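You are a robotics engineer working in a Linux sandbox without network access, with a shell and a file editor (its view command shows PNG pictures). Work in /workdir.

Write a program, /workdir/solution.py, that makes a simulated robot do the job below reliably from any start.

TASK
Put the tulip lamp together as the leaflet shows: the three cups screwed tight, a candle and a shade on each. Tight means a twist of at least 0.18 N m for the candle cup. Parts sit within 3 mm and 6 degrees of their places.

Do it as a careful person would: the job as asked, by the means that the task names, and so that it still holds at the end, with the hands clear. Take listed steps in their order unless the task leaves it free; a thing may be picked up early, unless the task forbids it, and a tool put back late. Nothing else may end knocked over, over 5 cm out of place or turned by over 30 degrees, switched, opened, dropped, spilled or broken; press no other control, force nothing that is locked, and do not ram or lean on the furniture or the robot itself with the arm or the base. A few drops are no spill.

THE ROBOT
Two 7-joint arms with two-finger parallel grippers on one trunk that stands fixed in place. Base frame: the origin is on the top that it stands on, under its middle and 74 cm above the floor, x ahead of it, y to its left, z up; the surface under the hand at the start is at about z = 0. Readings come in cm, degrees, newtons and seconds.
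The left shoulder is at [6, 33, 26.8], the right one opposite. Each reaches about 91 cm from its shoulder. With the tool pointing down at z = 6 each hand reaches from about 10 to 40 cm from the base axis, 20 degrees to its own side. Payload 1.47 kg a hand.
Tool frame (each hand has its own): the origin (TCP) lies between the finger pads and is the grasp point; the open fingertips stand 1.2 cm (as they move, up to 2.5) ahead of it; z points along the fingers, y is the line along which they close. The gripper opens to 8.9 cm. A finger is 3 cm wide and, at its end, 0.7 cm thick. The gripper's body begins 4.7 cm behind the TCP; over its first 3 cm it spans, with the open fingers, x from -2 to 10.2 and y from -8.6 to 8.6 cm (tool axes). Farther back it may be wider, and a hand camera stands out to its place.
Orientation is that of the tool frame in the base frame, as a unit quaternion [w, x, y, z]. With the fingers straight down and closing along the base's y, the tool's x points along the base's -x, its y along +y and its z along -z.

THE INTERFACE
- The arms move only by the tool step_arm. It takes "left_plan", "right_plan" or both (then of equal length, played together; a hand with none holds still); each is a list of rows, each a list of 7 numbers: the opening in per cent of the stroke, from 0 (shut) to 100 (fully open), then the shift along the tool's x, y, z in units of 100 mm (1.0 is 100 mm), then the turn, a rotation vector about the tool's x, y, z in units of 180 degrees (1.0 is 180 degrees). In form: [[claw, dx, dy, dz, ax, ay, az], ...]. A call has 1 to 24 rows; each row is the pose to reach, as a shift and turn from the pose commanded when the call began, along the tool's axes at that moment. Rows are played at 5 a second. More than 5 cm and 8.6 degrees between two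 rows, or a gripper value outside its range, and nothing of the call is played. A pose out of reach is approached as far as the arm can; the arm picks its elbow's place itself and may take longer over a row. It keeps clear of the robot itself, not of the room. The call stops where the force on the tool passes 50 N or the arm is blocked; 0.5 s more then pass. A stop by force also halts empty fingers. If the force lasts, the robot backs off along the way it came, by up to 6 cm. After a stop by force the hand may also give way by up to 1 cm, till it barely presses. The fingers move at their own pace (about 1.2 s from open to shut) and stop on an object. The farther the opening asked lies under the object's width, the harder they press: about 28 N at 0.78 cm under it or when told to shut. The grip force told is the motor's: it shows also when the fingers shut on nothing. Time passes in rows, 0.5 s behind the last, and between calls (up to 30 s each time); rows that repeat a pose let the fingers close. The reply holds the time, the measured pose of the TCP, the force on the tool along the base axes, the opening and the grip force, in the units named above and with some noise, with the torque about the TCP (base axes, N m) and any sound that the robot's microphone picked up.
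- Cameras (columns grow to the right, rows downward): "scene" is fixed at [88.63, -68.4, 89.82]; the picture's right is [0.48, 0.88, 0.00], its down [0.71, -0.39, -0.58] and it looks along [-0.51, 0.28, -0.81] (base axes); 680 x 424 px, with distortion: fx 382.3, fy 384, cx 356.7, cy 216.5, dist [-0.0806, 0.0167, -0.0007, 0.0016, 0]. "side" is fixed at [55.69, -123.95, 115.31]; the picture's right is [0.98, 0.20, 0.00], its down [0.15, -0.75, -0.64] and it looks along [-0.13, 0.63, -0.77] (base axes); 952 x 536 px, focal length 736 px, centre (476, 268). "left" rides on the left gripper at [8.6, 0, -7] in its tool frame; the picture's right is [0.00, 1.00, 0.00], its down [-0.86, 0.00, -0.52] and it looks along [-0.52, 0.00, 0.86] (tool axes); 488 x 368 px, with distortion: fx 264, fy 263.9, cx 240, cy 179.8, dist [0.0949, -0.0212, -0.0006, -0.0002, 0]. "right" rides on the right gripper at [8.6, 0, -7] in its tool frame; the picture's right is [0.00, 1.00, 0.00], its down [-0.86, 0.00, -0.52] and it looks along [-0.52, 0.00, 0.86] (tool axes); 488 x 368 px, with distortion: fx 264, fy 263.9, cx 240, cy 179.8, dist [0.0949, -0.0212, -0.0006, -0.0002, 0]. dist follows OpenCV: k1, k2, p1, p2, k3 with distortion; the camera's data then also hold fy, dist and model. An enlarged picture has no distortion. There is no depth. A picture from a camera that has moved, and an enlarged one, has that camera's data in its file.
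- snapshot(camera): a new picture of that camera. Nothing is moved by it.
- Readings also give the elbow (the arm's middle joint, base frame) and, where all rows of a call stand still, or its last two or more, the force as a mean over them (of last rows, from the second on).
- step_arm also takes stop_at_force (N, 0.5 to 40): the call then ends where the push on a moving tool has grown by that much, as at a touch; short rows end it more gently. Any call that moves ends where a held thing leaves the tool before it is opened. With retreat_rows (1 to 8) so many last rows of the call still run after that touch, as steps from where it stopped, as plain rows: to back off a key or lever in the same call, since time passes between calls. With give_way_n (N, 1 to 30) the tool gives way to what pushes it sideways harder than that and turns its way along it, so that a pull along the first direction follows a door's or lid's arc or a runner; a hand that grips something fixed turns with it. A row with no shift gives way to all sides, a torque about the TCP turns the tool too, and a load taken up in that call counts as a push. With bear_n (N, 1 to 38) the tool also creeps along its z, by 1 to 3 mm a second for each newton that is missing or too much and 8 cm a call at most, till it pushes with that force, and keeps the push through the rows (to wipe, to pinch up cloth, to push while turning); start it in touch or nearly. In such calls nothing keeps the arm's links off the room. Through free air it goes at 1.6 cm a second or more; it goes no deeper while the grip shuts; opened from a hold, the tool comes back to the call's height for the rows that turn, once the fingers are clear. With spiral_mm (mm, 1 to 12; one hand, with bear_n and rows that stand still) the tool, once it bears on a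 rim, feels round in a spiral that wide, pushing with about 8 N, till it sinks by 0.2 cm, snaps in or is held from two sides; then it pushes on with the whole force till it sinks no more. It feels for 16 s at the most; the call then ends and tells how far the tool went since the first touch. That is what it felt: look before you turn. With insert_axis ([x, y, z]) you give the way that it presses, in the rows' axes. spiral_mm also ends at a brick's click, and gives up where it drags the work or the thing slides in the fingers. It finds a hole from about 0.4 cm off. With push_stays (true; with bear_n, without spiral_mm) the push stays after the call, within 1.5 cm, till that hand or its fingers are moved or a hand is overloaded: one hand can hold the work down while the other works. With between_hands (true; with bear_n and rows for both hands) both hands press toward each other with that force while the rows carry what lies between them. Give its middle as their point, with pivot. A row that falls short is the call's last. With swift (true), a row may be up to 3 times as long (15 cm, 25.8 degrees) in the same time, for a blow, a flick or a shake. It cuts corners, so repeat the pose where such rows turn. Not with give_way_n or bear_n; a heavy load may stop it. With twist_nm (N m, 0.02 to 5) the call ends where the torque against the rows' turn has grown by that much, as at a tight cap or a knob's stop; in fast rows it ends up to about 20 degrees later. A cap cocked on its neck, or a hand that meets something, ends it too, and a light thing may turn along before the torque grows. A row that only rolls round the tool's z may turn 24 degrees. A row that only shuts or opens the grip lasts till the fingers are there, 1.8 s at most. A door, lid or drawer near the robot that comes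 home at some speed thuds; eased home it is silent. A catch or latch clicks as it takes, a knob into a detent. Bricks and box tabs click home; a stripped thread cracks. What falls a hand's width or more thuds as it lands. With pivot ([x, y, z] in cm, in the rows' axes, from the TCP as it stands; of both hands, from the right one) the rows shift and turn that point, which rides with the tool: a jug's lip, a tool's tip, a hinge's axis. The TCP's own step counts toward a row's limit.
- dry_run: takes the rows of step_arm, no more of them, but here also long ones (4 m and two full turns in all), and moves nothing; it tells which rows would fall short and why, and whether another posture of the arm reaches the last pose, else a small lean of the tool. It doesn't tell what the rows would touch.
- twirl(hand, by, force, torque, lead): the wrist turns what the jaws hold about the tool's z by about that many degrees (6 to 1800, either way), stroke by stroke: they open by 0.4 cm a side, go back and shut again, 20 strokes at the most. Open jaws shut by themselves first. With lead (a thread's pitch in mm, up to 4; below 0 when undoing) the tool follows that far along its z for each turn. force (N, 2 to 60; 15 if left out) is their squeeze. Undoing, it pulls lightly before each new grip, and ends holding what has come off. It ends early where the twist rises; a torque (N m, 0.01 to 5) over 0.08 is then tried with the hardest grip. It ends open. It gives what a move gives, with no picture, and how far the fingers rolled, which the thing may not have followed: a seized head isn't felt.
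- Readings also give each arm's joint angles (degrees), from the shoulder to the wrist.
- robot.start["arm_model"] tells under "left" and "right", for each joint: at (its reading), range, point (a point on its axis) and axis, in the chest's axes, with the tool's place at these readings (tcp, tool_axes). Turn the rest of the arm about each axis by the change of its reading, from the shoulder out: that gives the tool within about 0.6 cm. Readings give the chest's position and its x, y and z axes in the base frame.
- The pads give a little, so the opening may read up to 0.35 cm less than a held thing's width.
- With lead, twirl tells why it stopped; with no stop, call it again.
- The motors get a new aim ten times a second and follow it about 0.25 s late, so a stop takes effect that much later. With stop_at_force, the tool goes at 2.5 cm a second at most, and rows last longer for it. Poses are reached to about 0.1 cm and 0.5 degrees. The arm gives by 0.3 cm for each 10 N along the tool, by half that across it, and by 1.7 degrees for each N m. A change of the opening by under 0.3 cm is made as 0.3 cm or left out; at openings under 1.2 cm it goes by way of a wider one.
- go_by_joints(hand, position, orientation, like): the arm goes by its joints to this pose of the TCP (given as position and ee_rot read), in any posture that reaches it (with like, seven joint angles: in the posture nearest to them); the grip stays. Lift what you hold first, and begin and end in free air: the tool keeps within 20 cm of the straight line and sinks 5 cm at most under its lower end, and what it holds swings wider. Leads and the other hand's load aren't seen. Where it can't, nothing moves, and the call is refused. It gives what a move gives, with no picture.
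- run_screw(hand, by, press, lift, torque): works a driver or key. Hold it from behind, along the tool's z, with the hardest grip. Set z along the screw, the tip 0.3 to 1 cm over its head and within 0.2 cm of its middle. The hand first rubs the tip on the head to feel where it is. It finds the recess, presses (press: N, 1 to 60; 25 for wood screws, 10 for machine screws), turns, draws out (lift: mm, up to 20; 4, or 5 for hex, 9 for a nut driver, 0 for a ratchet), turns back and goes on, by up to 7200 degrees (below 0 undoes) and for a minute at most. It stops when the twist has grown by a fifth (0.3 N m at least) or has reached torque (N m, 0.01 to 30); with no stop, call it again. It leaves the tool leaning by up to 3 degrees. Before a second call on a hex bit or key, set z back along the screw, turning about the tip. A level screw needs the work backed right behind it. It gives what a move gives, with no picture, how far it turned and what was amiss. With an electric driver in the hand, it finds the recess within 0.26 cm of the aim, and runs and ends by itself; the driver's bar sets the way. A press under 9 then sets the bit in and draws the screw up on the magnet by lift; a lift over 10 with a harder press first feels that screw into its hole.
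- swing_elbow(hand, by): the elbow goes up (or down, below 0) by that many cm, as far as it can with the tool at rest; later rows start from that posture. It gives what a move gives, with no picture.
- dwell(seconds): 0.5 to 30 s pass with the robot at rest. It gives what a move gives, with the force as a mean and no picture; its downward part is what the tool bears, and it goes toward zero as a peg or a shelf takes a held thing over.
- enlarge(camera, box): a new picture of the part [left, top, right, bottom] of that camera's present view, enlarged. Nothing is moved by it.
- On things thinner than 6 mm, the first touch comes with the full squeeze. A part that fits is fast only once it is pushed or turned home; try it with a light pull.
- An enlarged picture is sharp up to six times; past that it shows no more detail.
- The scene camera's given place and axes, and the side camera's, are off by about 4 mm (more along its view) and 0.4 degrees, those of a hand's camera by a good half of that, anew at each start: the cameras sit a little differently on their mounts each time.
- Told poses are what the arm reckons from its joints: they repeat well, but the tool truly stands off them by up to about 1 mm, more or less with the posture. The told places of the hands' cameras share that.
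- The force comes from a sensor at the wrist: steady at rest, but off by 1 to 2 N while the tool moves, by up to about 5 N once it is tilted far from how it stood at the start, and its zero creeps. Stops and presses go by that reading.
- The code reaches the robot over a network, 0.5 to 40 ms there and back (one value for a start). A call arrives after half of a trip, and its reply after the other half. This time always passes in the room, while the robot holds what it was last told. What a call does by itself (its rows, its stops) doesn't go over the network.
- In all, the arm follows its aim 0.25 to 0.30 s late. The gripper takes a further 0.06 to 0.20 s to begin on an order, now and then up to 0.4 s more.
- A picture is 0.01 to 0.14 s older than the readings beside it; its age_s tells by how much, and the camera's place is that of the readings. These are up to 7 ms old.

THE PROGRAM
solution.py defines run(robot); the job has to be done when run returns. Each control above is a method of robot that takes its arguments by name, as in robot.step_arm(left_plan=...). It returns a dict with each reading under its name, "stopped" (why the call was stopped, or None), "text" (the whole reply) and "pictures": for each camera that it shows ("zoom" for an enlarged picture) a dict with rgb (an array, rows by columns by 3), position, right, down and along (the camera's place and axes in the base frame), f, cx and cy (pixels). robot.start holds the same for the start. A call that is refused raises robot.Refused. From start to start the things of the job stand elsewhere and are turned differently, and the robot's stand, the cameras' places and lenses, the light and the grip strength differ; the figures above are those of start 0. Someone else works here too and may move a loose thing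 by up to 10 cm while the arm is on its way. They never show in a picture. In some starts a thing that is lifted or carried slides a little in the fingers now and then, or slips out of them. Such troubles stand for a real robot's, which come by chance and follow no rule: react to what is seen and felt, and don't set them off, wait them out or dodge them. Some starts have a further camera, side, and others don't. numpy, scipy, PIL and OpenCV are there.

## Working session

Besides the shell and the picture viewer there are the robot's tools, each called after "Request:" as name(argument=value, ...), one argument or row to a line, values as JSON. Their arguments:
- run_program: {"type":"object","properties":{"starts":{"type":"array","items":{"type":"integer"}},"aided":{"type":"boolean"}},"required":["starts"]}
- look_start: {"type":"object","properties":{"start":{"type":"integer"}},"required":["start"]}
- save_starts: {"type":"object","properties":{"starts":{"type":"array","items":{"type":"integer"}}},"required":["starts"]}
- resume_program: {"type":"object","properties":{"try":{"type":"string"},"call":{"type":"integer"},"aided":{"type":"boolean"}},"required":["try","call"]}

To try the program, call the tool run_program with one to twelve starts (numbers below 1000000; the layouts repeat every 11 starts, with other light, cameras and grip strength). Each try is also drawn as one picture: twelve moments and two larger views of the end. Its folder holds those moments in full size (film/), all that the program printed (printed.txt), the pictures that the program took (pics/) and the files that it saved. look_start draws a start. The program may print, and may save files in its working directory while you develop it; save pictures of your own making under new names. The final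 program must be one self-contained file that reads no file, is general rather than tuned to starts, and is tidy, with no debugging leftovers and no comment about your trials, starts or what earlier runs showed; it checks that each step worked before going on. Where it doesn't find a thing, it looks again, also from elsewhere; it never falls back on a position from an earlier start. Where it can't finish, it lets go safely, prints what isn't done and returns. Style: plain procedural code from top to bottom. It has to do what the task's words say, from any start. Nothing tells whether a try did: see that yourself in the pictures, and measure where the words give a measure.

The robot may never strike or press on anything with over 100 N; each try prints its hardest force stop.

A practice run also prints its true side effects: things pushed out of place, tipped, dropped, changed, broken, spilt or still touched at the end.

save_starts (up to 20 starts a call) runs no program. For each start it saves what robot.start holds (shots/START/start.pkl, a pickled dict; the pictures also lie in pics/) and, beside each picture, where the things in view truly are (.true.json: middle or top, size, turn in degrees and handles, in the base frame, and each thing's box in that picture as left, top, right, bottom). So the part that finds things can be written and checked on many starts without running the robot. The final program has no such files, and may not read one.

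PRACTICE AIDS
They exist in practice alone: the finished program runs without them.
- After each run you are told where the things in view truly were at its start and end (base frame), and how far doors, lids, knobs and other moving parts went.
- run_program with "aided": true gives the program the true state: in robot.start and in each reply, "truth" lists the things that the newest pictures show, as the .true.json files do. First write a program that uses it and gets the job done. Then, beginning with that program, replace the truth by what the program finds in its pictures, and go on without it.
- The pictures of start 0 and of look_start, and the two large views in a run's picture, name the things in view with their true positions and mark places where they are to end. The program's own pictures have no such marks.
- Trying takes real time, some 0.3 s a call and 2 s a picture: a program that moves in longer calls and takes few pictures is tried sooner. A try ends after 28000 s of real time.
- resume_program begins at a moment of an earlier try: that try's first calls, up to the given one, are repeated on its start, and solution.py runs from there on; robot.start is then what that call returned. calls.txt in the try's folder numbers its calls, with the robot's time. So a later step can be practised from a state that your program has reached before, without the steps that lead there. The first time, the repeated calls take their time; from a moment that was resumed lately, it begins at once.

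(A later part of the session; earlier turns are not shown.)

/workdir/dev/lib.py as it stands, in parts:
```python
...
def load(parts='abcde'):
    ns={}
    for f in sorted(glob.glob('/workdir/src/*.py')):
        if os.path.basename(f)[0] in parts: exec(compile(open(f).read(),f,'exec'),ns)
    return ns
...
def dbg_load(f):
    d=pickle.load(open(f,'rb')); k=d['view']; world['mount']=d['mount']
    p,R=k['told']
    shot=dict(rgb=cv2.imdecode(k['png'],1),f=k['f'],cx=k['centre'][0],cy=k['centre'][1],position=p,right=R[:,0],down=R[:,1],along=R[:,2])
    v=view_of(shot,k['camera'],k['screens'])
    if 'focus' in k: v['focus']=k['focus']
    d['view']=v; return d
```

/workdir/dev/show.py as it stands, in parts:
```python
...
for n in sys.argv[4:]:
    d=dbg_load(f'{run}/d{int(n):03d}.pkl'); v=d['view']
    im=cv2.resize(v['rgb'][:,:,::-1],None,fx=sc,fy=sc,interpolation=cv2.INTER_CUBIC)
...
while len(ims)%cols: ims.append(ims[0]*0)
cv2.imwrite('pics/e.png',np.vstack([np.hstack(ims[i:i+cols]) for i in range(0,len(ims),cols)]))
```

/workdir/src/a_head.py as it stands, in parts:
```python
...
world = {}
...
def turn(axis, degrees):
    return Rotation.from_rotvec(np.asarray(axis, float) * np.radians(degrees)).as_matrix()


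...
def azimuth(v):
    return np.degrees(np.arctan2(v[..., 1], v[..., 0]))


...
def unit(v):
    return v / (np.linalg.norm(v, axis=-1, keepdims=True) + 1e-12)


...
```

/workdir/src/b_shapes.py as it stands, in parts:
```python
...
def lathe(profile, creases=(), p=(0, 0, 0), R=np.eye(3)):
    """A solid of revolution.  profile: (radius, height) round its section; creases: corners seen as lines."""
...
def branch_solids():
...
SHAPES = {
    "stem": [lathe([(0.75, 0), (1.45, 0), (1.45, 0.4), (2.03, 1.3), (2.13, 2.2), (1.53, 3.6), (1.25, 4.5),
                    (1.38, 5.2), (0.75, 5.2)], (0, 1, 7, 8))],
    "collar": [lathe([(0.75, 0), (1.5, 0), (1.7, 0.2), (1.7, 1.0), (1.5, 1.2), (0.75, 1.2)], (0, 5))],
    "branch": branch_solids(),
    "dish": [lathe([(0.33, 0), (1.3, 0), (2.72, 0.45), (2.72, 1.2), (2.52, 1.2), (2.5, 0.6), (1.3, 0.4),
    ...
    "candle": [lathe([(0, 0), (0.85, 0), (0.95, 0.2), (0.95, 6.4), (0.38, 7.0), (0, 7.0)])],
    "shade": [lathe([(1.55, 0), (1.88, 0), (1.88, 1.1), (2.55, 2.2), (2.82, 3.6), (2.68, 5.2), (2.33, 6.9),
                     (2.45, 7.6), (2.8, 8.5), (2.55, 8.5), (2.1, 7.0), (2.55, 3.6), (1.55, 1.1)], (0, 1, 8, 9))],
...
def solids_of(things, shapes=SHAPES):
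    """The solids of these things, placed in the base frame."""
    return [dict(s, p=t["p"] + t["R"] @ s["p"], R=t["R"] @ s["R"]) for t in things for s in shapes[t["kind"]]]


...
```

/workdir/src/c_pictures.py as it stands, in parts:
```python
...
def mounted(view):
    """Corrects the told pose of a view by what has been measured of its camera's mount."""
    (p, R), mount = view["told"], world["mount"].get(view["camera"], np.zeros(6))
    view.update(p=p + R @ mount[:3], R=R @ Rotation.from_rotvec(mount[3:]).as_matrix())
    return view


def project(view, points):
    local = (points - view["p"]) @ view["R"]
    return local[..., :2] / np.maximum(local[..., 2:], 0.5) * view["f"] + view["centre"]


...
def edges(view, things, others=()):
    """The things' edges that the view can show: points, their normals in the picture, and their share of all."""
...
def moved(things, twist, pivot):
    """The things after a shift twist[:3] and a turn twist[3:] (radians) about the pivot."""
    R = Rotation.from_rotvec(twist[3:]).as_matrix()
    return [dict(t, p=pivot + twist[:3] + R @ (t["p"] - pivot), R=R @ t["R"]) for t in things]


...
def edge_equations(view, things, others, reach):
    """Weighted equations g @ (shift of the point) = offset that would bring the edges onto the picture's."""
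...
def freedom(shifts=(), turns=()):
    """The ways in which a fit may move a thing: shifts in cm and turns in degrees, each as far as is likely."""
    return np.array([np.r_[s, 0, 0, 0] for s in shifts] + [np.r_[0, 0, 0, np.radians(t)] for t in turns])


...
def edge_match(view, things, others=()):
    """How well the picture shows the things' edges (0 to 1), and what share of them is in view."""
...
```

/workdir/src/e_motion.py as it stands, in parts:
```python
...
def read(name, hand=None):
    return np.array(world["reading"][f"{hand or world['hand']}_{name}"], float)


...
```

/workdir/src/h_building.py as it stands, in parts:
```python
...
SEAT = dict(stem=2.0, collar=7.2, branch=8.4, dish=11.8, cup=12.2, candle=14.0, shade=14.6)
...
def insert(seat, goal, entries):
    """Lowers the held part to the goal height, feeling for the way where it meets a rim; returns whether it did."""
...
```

```bash
cd /workdir; cat > dev/raw.py <<'E'
import sys; sys.path.insert(0,'dev')
from lib import *
run=sys.argv[1]; cols=int(sys.argv[2]); sc=float(sys.argv[3]); ims=[]
for n in sys.argv[4:]:
    d=pickle.load(open(f'{run}/d{int(n):03d}.pkl','rb')); im=cv2.imdecode(d['view']['png'],1)[:,:,::-1].copy()
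    im=cv2.resize(im,None,fx=sc,fy=sc,interpolation=cv2.INTER_CUBIC)
    cv2.putText(im,n+d['tag'],(4,16),0,.5,(0,255,255),1); ims.append(im)
while len(ims)%cols: ims.append(ims[0]*0)
cv2.imwrite('pics/e.png',np.vstack([np.hstack(ims[i:i+cols]) for i in range(0,len(ims),cols)]))
E
python dev/raw.py runs/014_start1 3 1.2 31 32 33 34 115 125
```

```text
(no output)
```

View /workdir/pics/e.png

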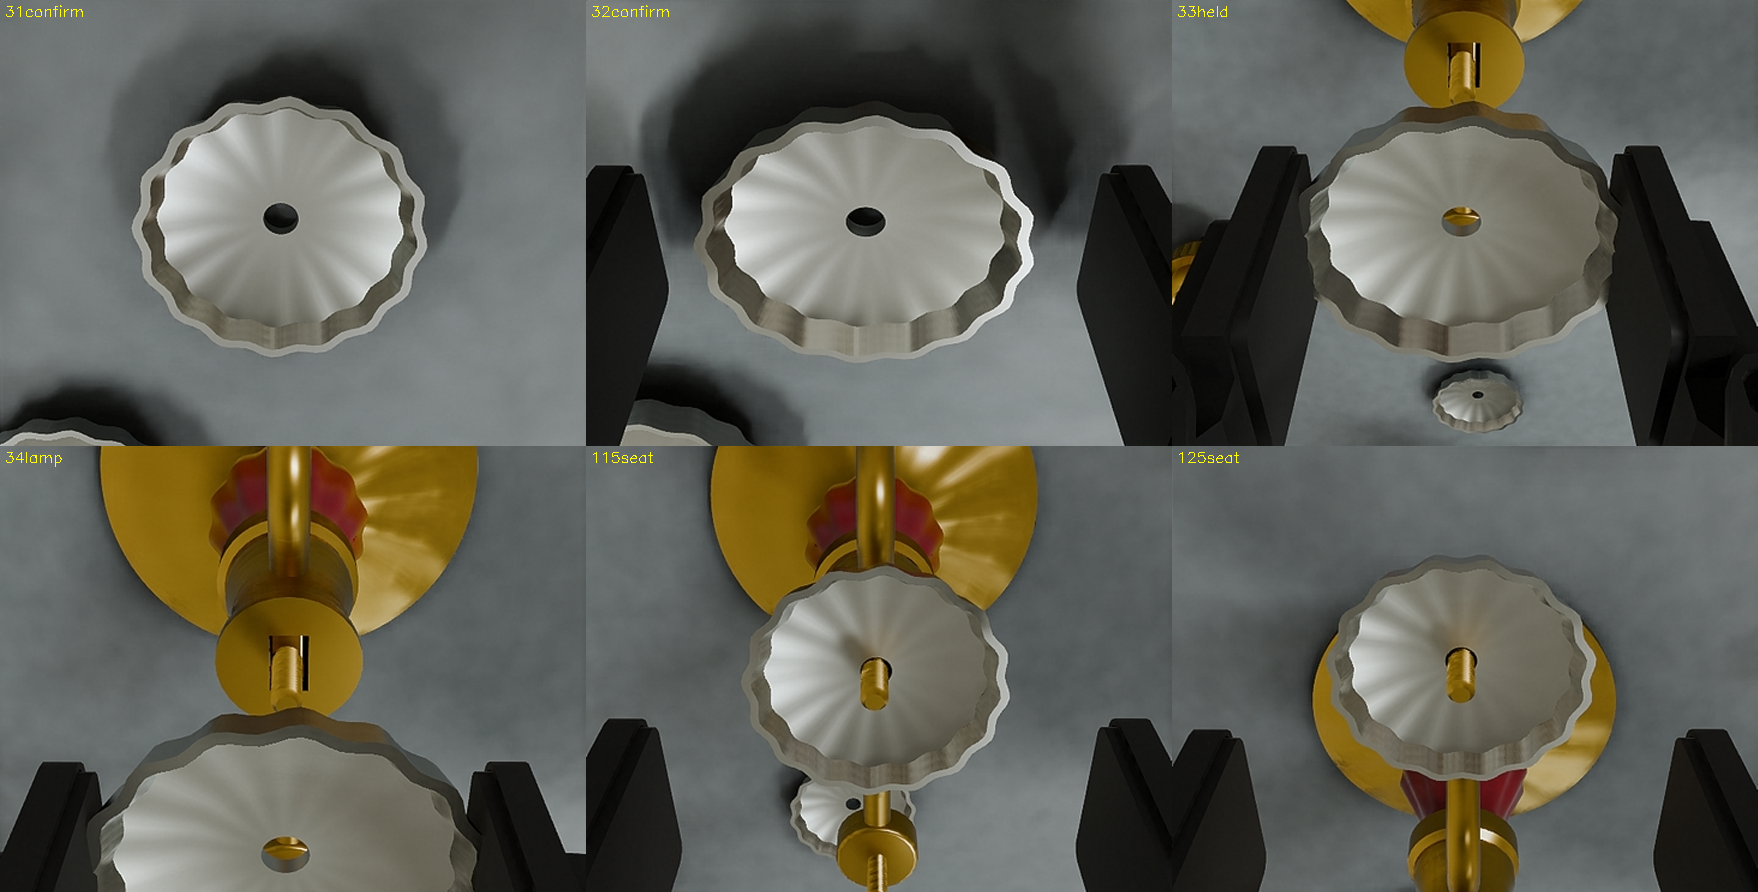

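```bash
cd /workdir; python dev/raw.py runs/014_start1 3 1.2 135 136 137 140 149 162; cp pics/e.png pics/e1.png; python dev/raw.py runs/014_start1 3 1.2 159 160 161 165 181 183; cp pics/e.png pics/e2.png;  python dev/raw.py runs/014_start1 3 1.2 1 3 7 13 18 30
```

```text
(no output)
```

View /workdir/pics/e1.png

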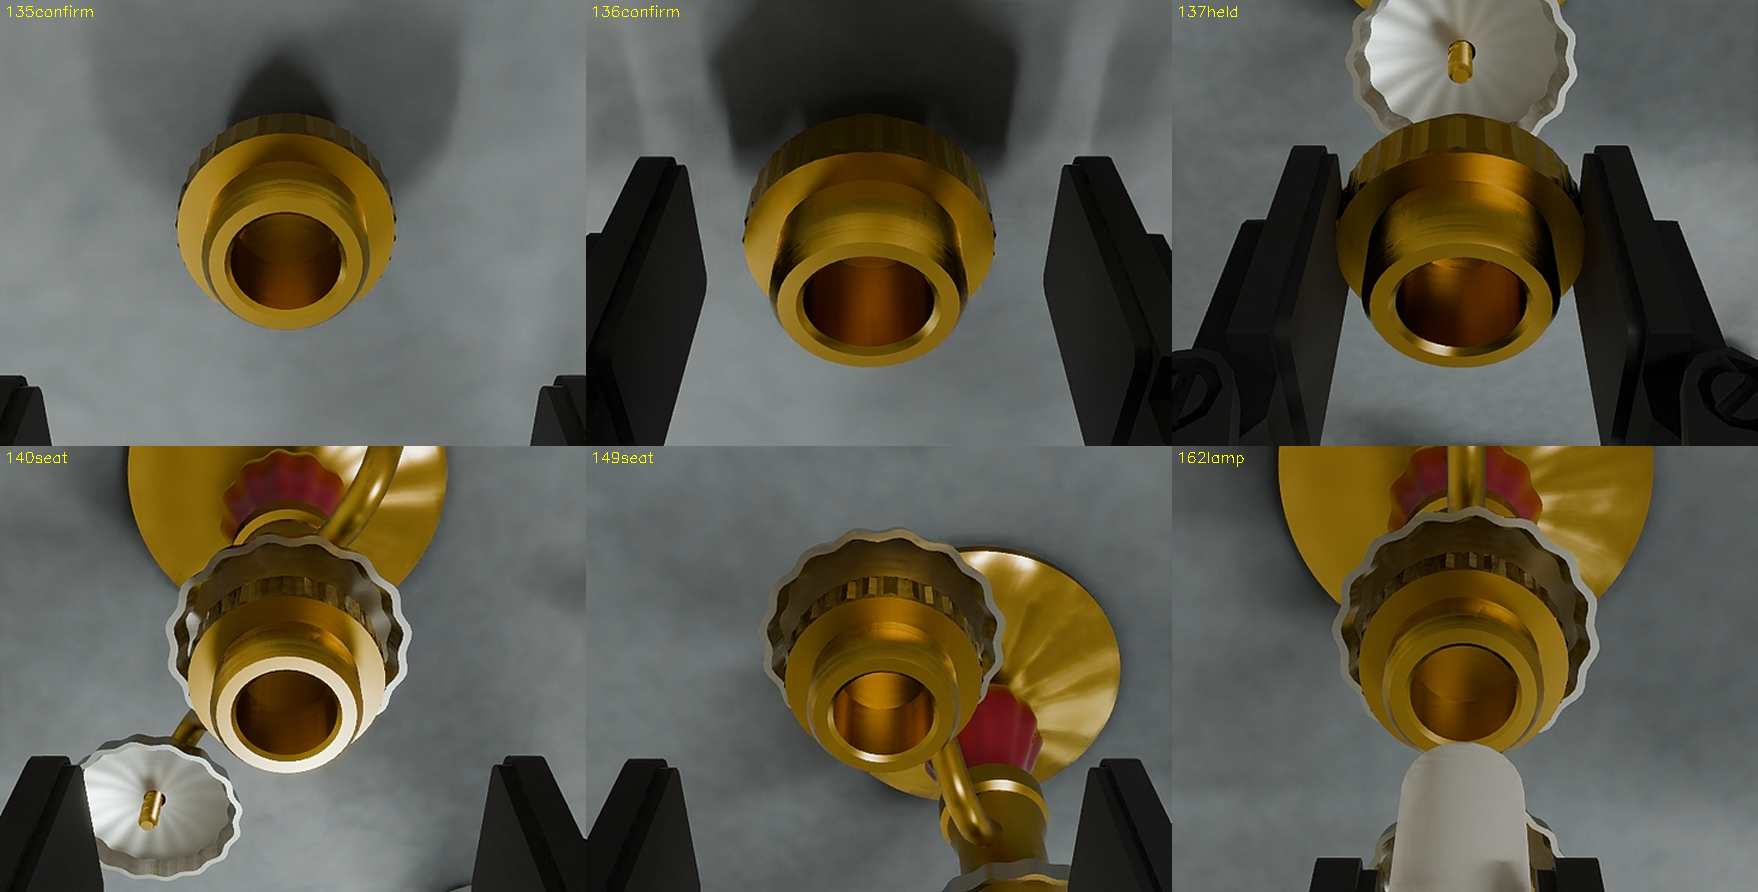

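View /workdir/pics/e2.png

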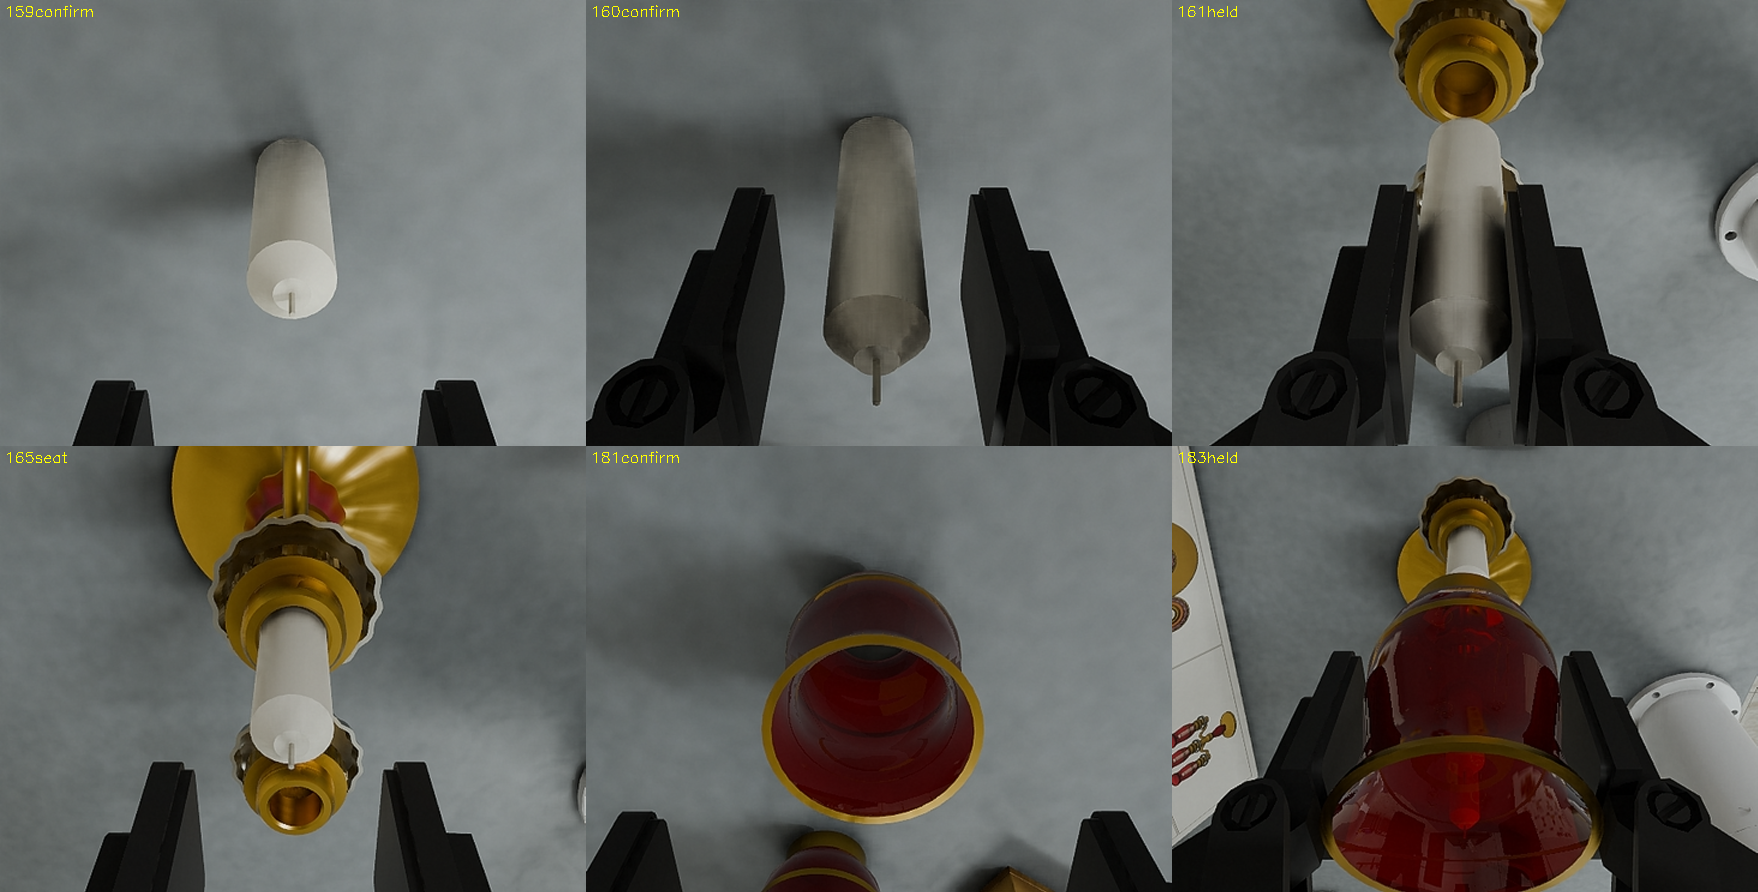

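View /workdir/pics/e.png

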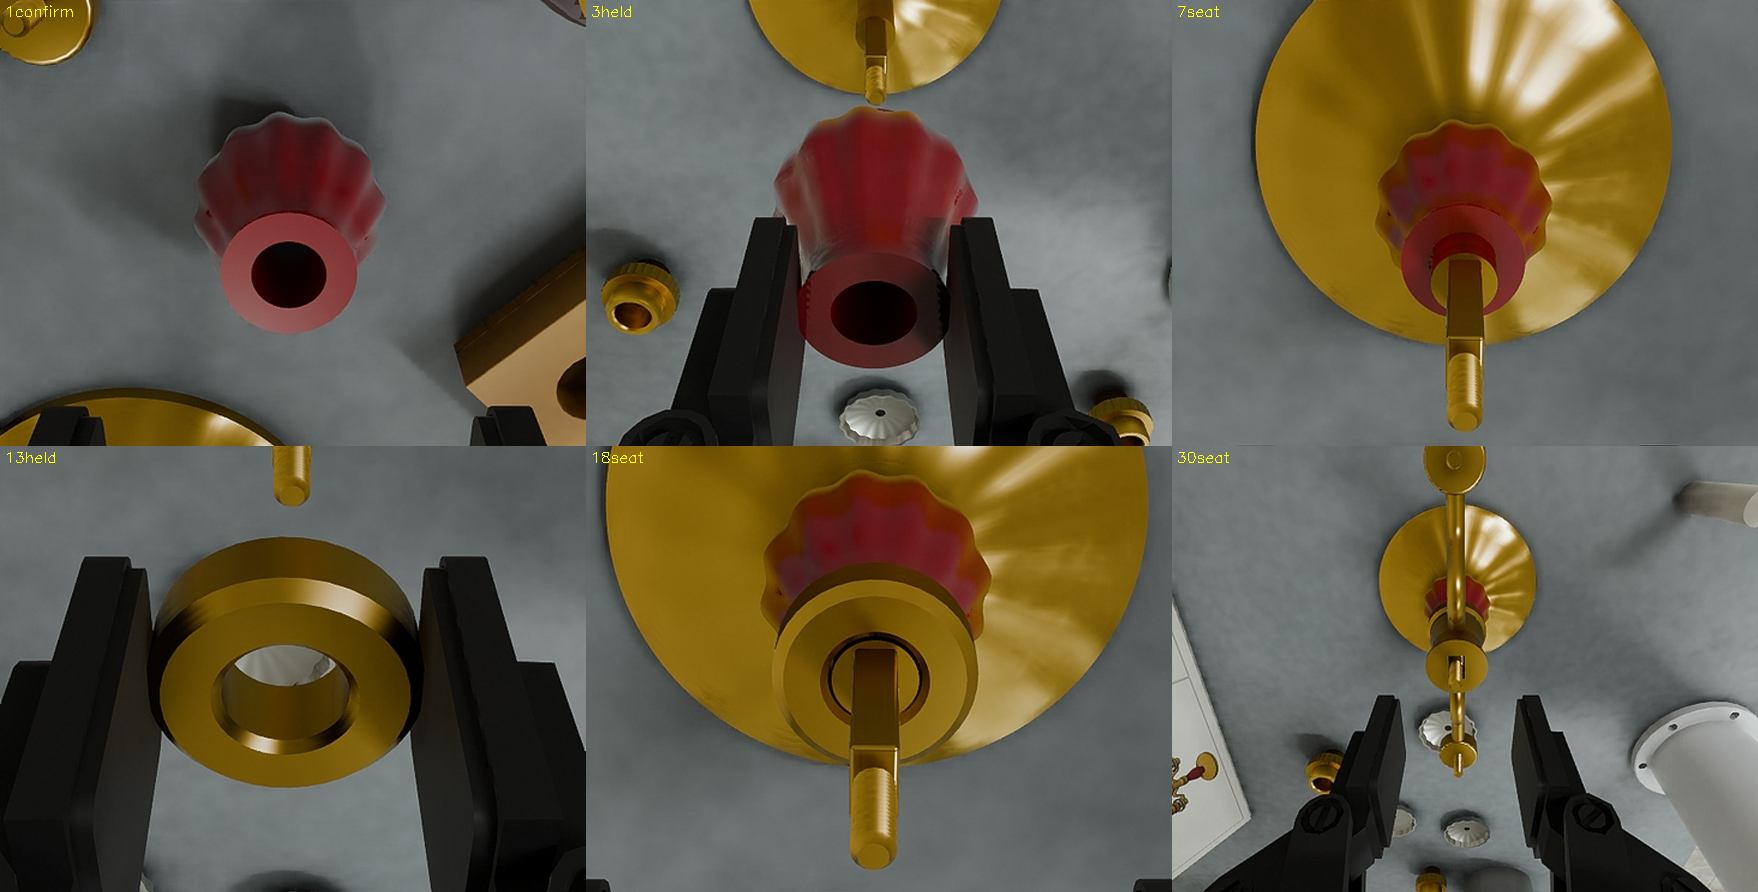

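```bash
cd /workdir; grep -h -A12 '"name"' shots/*/pics/*left.true.json 2>/dev/null | head -0; python - <<'E'
import json
T=json.load(open('/workdir/runs/012_start1/truth.json'))
seen=set()
for t in T:
    if t['name'] not in seen: seen.add(t['name']); print(t)
E
cat > dev/ba.py <<'E'
import sys; sys.path.insert(0,'dev')
from lib import *
import lib
def ba(files, kinds, solids, fixz=(), iters=(0.15,0.12,0.1,0.08,0.06,0.05,0.05), fit_mount=False, mount=None, sig=0.1, verbose=True):
    """solids: list of (kind, [indices of solids sharing one profile])"""
    D=[dbg_load(f) for f in files]
    m=np.array(list(D[0]['mount'].values())[0] if mount is None else mount,float); cam=D[0]['view']['camera']
    groups=[]
    for i,d in enumerate(D):
        if i and d['tag']=='confirm' and D[i-1]['tag']=='confirm' and d['time']-D[i-1]['time']<6.5 and d['things'][0]['kind']==D[i-1]['things'][0]['kind']: groups[-1].append(d)
        else: groups.append([d])
    G=[]
    for g in groups:
        d=g[0]; T=d['things']; x,y,z=d['tool'][1].T
        if d['tag']=='confirm': ways=freedom([X,Y,0.03*Z],[3*Z] if T[0]['kind']=='branch' else [])
        elif d['tag']=='held': ways=freedom([0.3*x,0.1*y,0.1*z],[0.3*x,1*y,z])
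        elif d['tag']=='seat':
            T=[dict(T[0],R=turn(Z,azimuth(T[0]['R'][:,0])),p=T[0]['p']*[1,1,0]+Z*min([SEAT[T[0]['kind']]-dd for dd in (0,2.4)],key=lambda h:abs(h-T[0]['p'][2])))]
            ways=freedom([.2*X,.2*Y,0.03*Z],[.3*X,.3*Y,Z])
        else: ways=freedom([.2*X,.2*Y,0.03*Z],[Z])
        G.append(dict(views=g,T=T,ways=ways,a=np.zeros(len(ways)),pivot=T[0]['p']))
    P0=[SHAPES[k][ix[0]]['profile'].copy() for k,ix in solids]; P=[p.copy() for p in P0]
    off=np.cumsum([6]+[p.size for p in P]); n0=off[-1]
    goff=n0+np.cumsum([0]+[len(g['ways']) for g in G]); N=goff[-1]
    likely=np.r_[[0.25]*3,[np.radians(.3)]*3]
    for reach in iters:
        world['mount']={cam:m}
        H=np.zeros((N,N)); b=np.zeros(N); rs=[]
        for gi,g in enumerate(G):
            tw=g['a']@g['ways']; T=moved(g['T'],tw,g['pivot']); g['now']=T
            for d in g['views']:
                v=mounted(d['view'])
                pts,gg,o=edge_equations(v,T,d['others'],reach)
                if not len(pts): continue
                w=0.5/np.sqrt(1+(o/0.5)**2)
                J=np.zeros((len(pts),N))
                if fit_mount: J[:,:6]=-np.hstack([gg@v['R'],np.cross(pts-v['p'],gg)@v['R']])
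                J[:,goff[gi]:goff[gi+1]]=np.hstack([gg,np.cross(pts-g['pivot']-tw[:3],gg)])@g['ways'].T
                for si,(k,ix) in enumerate(solids):
                    for t in T:
                        if t['kind']!=k: continue
                        for j in ix:
                            s=solids_of([t])[j]; L=(pts-s['p'])@s['R']; rz=np.c_[np.hypot(L[:,0],L[:,1]),L[:,2]]
                            A=P[si]; B=np.roll(A,-1,0); tt=np.clip(((rz[:,None]-A)*(B-A)).sum(2)/((B-A)**2).sum(1),0,1)
                            dist=np.linalg.norm(rz[:,None]-A-tt[:,:,None]*(B-A),axis=2); seg=dist.argmin(1)
                            er=unit(L*[1,1,0])@s['R'].T; gr=(gg*er).sum(1); gz=gg@s['R'][:,2]
                            for i in np.flatnonzero(dist.min(1)<1e-3):
                                for vv,ww in ((seg[i],1-tt[i,seg[i]]),((seg[i]+1)%len(A),tt[i,seg[i]])):
                                    J[i,off[si]+2*vv]+=ww*gr[i]; J[i,off[si]+2*vv+1]+=ww*gz[i]
                J*=w[:,None]; H+=J.T@J; b+=J.T@(o*w); rs.append(o)
            sl=slice(goff[gi],goff[gi+1]); H[sl,sl]+=np.eye(len(g['a'])); b[sl]-=g['a']
        H[:6,:6]+=np.diag(1/likely**2); b[:6]-=m/likely**2*fit_mount
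        for si,(k,ix) in enumerate(solids):
            sg=np.full(P[si].shape,sig); sg[P0[si][:,0]==0,0]=1e-4; sg[(P0[si][:,1]==0)|(P0[si][:,1]==P0[si][:,1].max()),1]=1e-4 if k not in fixz else sig
            sg[P0[si][:,1]==0,1]=1e-4
            sl=slice(off[si],off[si+1]); H[sl,sl]+=np.diag(1/sg.ravel()**2); b[sl]+=(P0[si]-P[si]).ravel()/sg.ravel()**2
        dx=np.linalg.solve(H,b); C=np.sqrt(np.diag(np.linalg.inv(H)))
        m=m+dx[:6]
        for si,(k,ix) in enumerate(solids):
            P[si]=P[si]+dx[off[si]:off[si+1]].reshape(-1,2); P[si]=np.maximum(P[si],0)
            for j in ix:
                s=SHAPES[k][j]; SHAPES[k][j]=lathe(P[si],s['creases'],s['p'],s['R'])
        for gi,g in enumerate(G): g['a']=g['a']+dx[goff[gi]:goff[gi+1]]
    print('rms',np.sqrt(np.mean(np.concatenate(rs)**2)).round(3),'mount',(m*[10,10,10,57,57,57]).round(2))
    for si,(k,ix) in enumerate(solids):
        sd=C[off[si]:off[si+1]].reshape(-1,2)
        print(k,ix,[tuple(float(a) for a in p.round(2)) for p in P[si]]); 
        if verbose: print('   sd',[tuple(int(a*100) for a in p) for p in sd])
    return G,m
def sheet(G,idx,cols=3,sc=1.2,out='pics/e.png'):
    ims=[]; L=[(g,d) for g in G for d in g['views']]
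    for i in idx:
        g,d=L[i]; v=d['view']
        im=cv2.resize(v['rgb'][:,:,::-1],None,fx=sc,fy=sc,interpolation=cv2.INTER_CUBIC)
        for u,w in (project(v,edges(v,g['now'],d['others'])[0])+.5)*sc-.5: cv2.circle(im,(int(round(u)),int(round(w))),1 if sc>1.3 else 0,(0,255,0),-1)
        cv2.putText(im,f"{i} {d['tag']} {edge_match(v,g['now'],d['others'])[0]:.2f}",(4,16),0,.5,(0,255,255),1); ims.append(im)
    while len(ims)%cols: ims.append(ims[0]*0)
    cv2.imwrite(out,np.vstack([np.hstack(ims[i:i+cols]) for i in range(0,len(ims),cols)]))
def F(*ns,run='runs/014_start1'): return [f'{run}/d{n:03d}.pkl' for n in ns]
E
cat > dev/t_ba1.py <<'E'
from ba import *
SHAPES['cup']=[lathe([(0.33,0),(1.2,0),(1.2,0.8),(2.09,1.4),(2.09,2.4),(1.5,2.4),(1.5,3.4),(1.38,3.6),(1.12,3.6),(1.0,3.45),(1.0,1.8),(0.33,1.8)],(0,1,4,5,7,8,9))]
SHAPES['collar']=[lathe([(0.75,0),(1.5,0),(1.7,0.2),(1.7,1.0),(1.52,1.2),(0.88,1.2),(0.75,1.05)],(0,3,4,5,6))]
SHAPES['candle']=[lathe([(0,0),(0.85,0),(0.95,0.2),(0.95,6.4),(0.38,7.0),(0,7.0)],(3,4))]
G,m=ba(F(135,136,137,140,144,145,146,149,153,154,155,158,11,12,13,18,159,160,161,165,166,167,168,172,173,174,175,180,1,2,3,7),None,[('cup',[0]),('collar',[0]),('candle',[0]),('stem',[0])],fit_mount=True)
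sheet(G,[0,1,2,3,12,14,16,17,18,28,30,31],4,1.0)
for g in G: print(g['views'][0]['tag'],g['T'][0]['kind'],(g['a']@g['ways']*[1,1,1,57,57,57]).round(2))
E
cd /workdir; PYTHONPATH=dev python dev/t_ba1.py
```

```text
{'name': 'red stem', 'centre': [48.2, -32.8, 2.6], 'size': [4.4, 4.2, 5.2], 'yaw': -112.0, 'tilt': 0, 'foot_top_z': [0.0, 5.2]}
{'name': 'brass collar', 'centre': [9.7, -13.3, 0.6], 'size': [3.4, 3.4, 1.2], 'yaw': -51.0, 'tilt': 0, 'foot_top_z': [0.0, 1.2]}
{'name': 'brass branch', 'centre': [48.3, -19.8, 1.7], 'size': [19.6, 2.7, 3.4], 'yaw': -60.0, 'tilt': 0, 'foot_top_z': [0.0, 3.4]}
{'name': 'drip dish', 'centre': [26.4, -17.3, 0.6], 'size': [5.6, 5.3, 1.2], 'yaw': 165.0, 'tilt': 0, 'foot_top_z': [0.0, 1.2]}
{'name': 'white candle', 'centre': [28.7, -43.8, 3.5], 'size': [1.9, 1.9, 7.0], 'yaw': -103.0, 'tilt': 0, 'foot_top_z': [0.0, 7.0]}
{'name': 'tulip shade', 'centre': [55.6, -39.3, 4.3], 'size': [5.8, 5.5, 8.5], 'yaw': 84.0, 'tilt': 0, 'foot_top_z': [0.0, 8.5]}
{'name': 'candle cup', 'centre': [2.6, -19.0, 1.8], 'size': [4.2, 4.2, 3.6], 'yaw': 90.0, 'tilt': 0, 'foot_top_z': [0.0, 3.6]}
{'name': 'lamp foot', 'centre': [35.6, -28.1, 6.7], 'size': [12.0, 12.0, 13.4], 'yaw': -45.0, 'tilt': 0, 'foot_top_z': [0.0, 13.4]}
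{'name': 'candle block', 'centre': [46.7, -44.5, 1.1], 'size': [15.0, 5.0, 2.1], 'yaw': -45.0, 'tilt': 0, 'foot_top_z': [0.0, 2.1]}
{'name': 'lamp leaflet', 'centre': [54.2, -0.5, 13.3], 'size': [42.0, 19.3, 26.5], 'yaw': -51.0, 'tilt': 0, 'foot_top_z': [0.0, 26.5]}Traceback (most recent call last):
  File "/workdir/dev/t_ba1.py", line 1, in <module>
    from ba import *
  File "/workdir/dev/ba.py", line 2, in <module>
    from lib import *
  File "/workdir/dev/lib.py", line 2, in <module>
    import numpy as np, cv2
ModuleNotFoundError: No module named 'cv2'
```

View /workdir/pics/e.png

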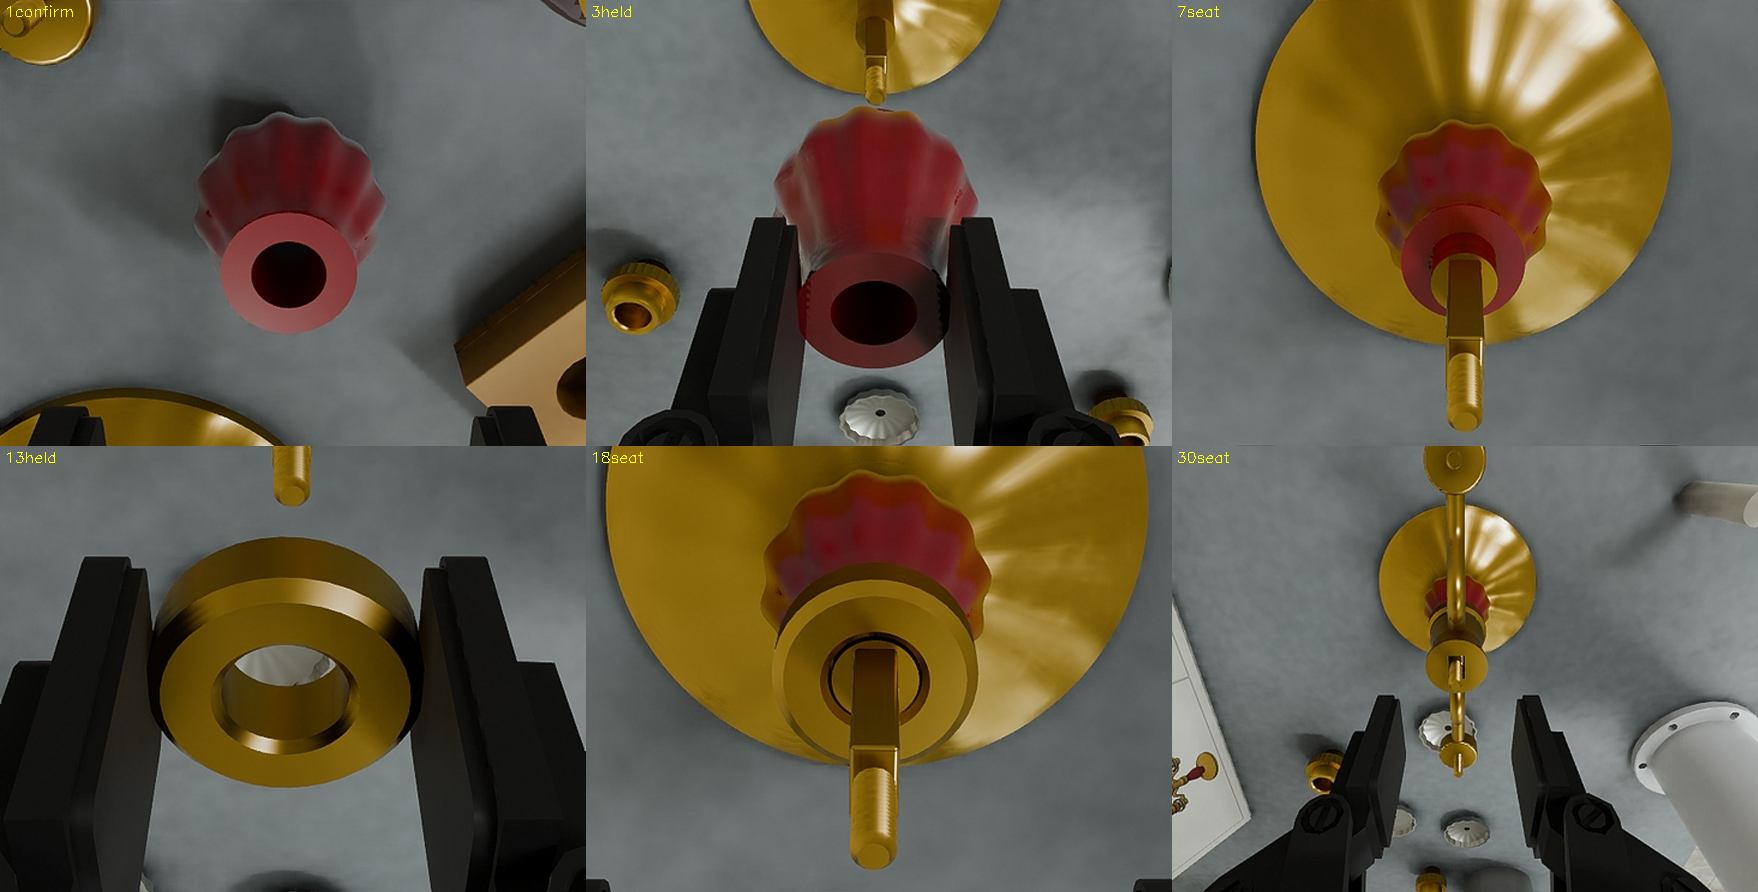

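```bash
cd /workdir; python dev/t_ba1.py
```

```text
rms 0.12 mount [ 0.56  1.04  1.12 -0.12  0.12  0.04]
cup [0] [(0.33, 0.0), (1.21, 0.0), (1.2, 0.8), (2.11, 1.41), (2.1, 2.4), (1.55, 2.41), (1.55, 3.37), (1.4, 3.6), (1.11, 3.6), (1.04, 3.46), (1.0, 1.8), (0.33, 1.8)]
   sd [(10, 0), (2, 0), (10, 10), (1, 3), (0, 1), (1, 2), (1, 3), (0, 0), (0, 0), (0, 1), (10, 10), (9, 9)]
collar [0] [(0.84, 0.0), (1.5, 0.0), (1.7, 0.19), (1.7, 0.99), (1.5, 1.2), (0.9, 1.2), (0.78, 1.07)]
   sd [(2, 0), (10, 0), (1, 4), (0, 1), (0, 0), (1, 0), (1, 2)]
candle [0] [(0.0, 0.0), (0.87, 0.0), (0.97, 0.19), (0.97, 6.4), (0.4, 7.0), (0.0, 7.0)]
   sd [(0, 0), (4, 0), (0, 5), (0, 2), (1, 0), (0, 0)]
stem [0] [(0.75, 0.0), (1.45, 0.0), (1.45, 0.4), (2.08, 1.29), (2.16, 2.19), (1.52, 3.59), (1.22, 4.51), (1.4, 5.2), (0.77, 5.2)]
   sd [(10, 0), (4, 0), (10, 10), (2, 7), (2, 7), (5, 9), (4, 9), (1, 0), (1, 0)]
confirm cup [0.04 0.03 0.01 0.   0.   0.  ]
held cup [-0.    0.01 -0.12 -0.25 -0.28 -0.  ]
seat cup [ 0.04  0.02 -0.    0.01  0.01  0.  ]
confirm cup [ 0.01  0.05 -0.01  0.    0.    0.  ]
held cup [ 0.    0.   -0.11 -0.26 -0.25  0.  ]
seat cup [-0.03 -0.    0.    0.01  0.02  0.  ]
confirm cup [0.05 0.01 0.01 0.   0.   0.  ]
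held cup [-0.05  0.06  0.06  0.19  0.2   0.  ]
seat cup [ 0.01 -0.    0.   -0.    0.01 -0.  ]
confirm collar [ 0.02  0.04 -0.    0.    0.    0.  ]
held collar [ 0.03 -0.03  0.   -0.42 -0.43  0.  ]
seat collar [ 0.03 -0.03 -0.    0.01  0.   -0.  ]
confirm candle [ 0.04 -0.02  0.    0.    0.    0.  ]
held candle [ 0.01 -0.01 -0.04  0.1   0.32 -0.01]
seat candle [-0.01  0.    0.    0.01 -0.02 -0.  ]
confirm candle [ 0.05 -0.03 -0.    0.    0.    0.  ]
held candle [ 0.01 -0.   -0.02 -0.05  0.13  0.  ]
seat candle [ 0.01 -0.02  0.   -0.   -0.01 -0.  ]
confirm candle [ 0.03 -0.03  0.01  0.    0.    0.  ]
held candle [ 0.    0.01 -0.03 -0.05 -0.08 -0.  ]
seat candle [ 0.01 -0.01  0.    0.03 -0.02  0.  ]
confirm stem [ 0.05 -0.01  0.01  0.    0.    0.  ]
held stem [ 0.01  0.   -0.05  0.01 -0.    0.  ]
seat stem [ 0.01  0.05  0.   -0.01  0.   -0.  ]
```

View /workdir/pics/e.png

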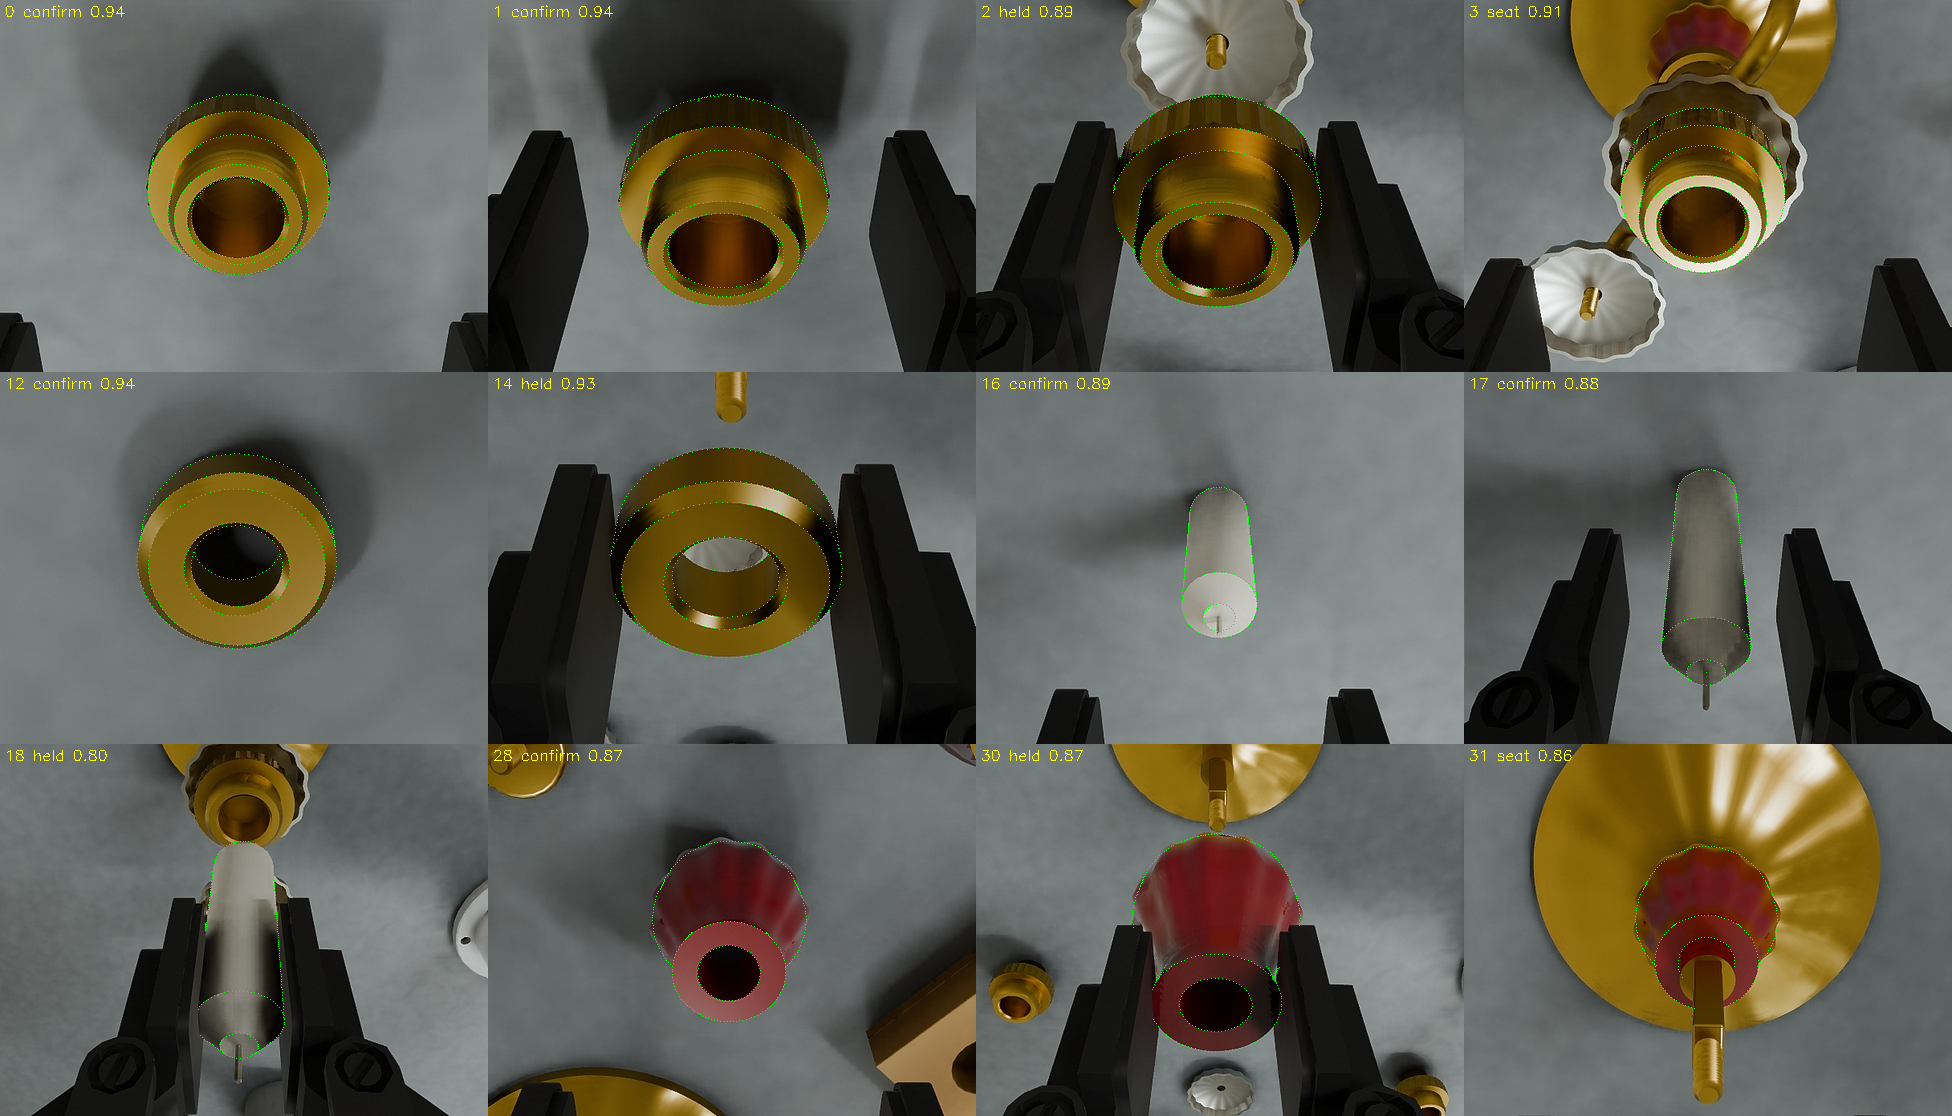

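```bash
cd /workdir; python - <<'E'
import re
s=open('src/b_shapes.py').read()
a=s.index('    "stem": [lathe'); b=s.index('    "shade": [lathe')
s=s[:a]+'''    "stem": [lathe([(0.77, 0), (1.45, 0), (1.45, 0.4), (2.08, 1.3), (2.16, 2.2), (1.52, 3.6), (1.22, 4.5),
                    (1.4, 5.2), (0.77, 5.2)], (0, 1, 7, 8))],
    "collar": [lathe([(0.9, 0), (1.5, 0), (1.7, 0.2), (1.7, 1.0), (1.5, 1.2), (0.9, 1.2), (0.78, 1.07), (0.78, 0.13)],
                     (3, 4, 5, 6))],
    "branch": branch_solids(),
    "dish": [lathe([(0.33, 0), (1.3, 0), (2.72, 0.45), (2.72, 1.2), (2.52, 1.2), (2.5, 0.6), (1.3, 0.4),
                    (0.33, 0.4)], (0, 3, 7))],
    "cup": [lathe([(0.33, 0), (1.2, 0), (1.2, 0.8), (2.1, 1.4), (2.1, 2.4), (1.55, 2.4), (1.55, 3.37), (1.4, 3.6),
                   (1.12, 3.6), (1.04, 3.46), (1.04, 1.8), (0.33, 1.8)], (0, 1, 4, 5, 7, 8, 9))],
    "candle": [lathe([(0, 0), (0.87, 0), (0.97, 0.2), (0.97, 6.4), (0.4, 7.0), (0, 7.0)], (3,))],
'''+s[b:]
open('src/b_shapes.py','w').write(s)
E
cat > dev/t_ba2.py <<'E'
from ba import *
SHAPES['dish']=[lathe([(0.36,0),(1.3,0),(2.7,0.6),(2.7,1.2),(2.52,1.2),(2.52,0.7),(1.3,0.4),(0.36,0.4)],(0,3,4,5,7))]
m=np.array([ 0.056,0.104,0.112,-0.12/57,0.12/57,0.04/57])
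G,m=ba(F(31,32,33,55,56,57,69,70,93,94,115,116,117,120,121,125,126,127,129,130,134),None,[('dish',[0])],mount=m,iters=(.3,.3,.25,.2,.15,.15,.12,.12))
sheet(G,[0,1,2,4,5,10,12,15,17],3,1.35)
for g in G: print(g['views'][0]['tag'],g['T'][0]['kind'],(g['a']@g['ways']*[1,1,1,57,57,57]).round(2))
E
python dev/t_ba2.py
```

```text
rms 0.391 mount [ 0.56  1.04  1.12 -0.12  0.12  0.04]
dish [0] [(0.42, 0.0), (1.3, 0.0), (2.69, 0.63), (2.69, 1.2), (2.61, 1.2), (2.43, 0.66), (1.3, 0.4), (0.35, 0.39)]
   sd [(1, 0), (10, 0), (1, 2), (0, 0), (0, 0), (0, 1), (10, 10), (0, 1)]
confirm dish [-0.05 -0.02  0.    0.    0.    0.  ]
held dish [ 0.07 -0.04  0.06 -0.07 -0.07  0.  ]
confirm dish [-0.01  0.05  0.01  0.    0.    0.  ]
held dish [ 0.11 -0.08  0.06  0.59  0.6  -0.  ]
confirm dish [-0.05  0.04  0.    0.    0.    0.  ]
confirm dish [-0.    0.05 -0.    0.    0.    0.  ]
seat dish [-0.03  0.04 -0.   -0.02 -0.02 -0.  ]
confirm dish [ 0.02 -0.02 -0.    0.    0.    0.  ]
confirm dish [0.   0.05 0.   0.   0.   0.  ]
seat dish [ 0.09 -0.05  0.    0.01  0.01  0.  ]
confirm dish [-0.01 -0.05  0.01  0.    0.    0.  ]
confirm dish [-0.02  0.08  0.    0.    0.    0.  ]
seat dish [-0.01 -0.03  0.   -0.01  0.    0.  ]
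```

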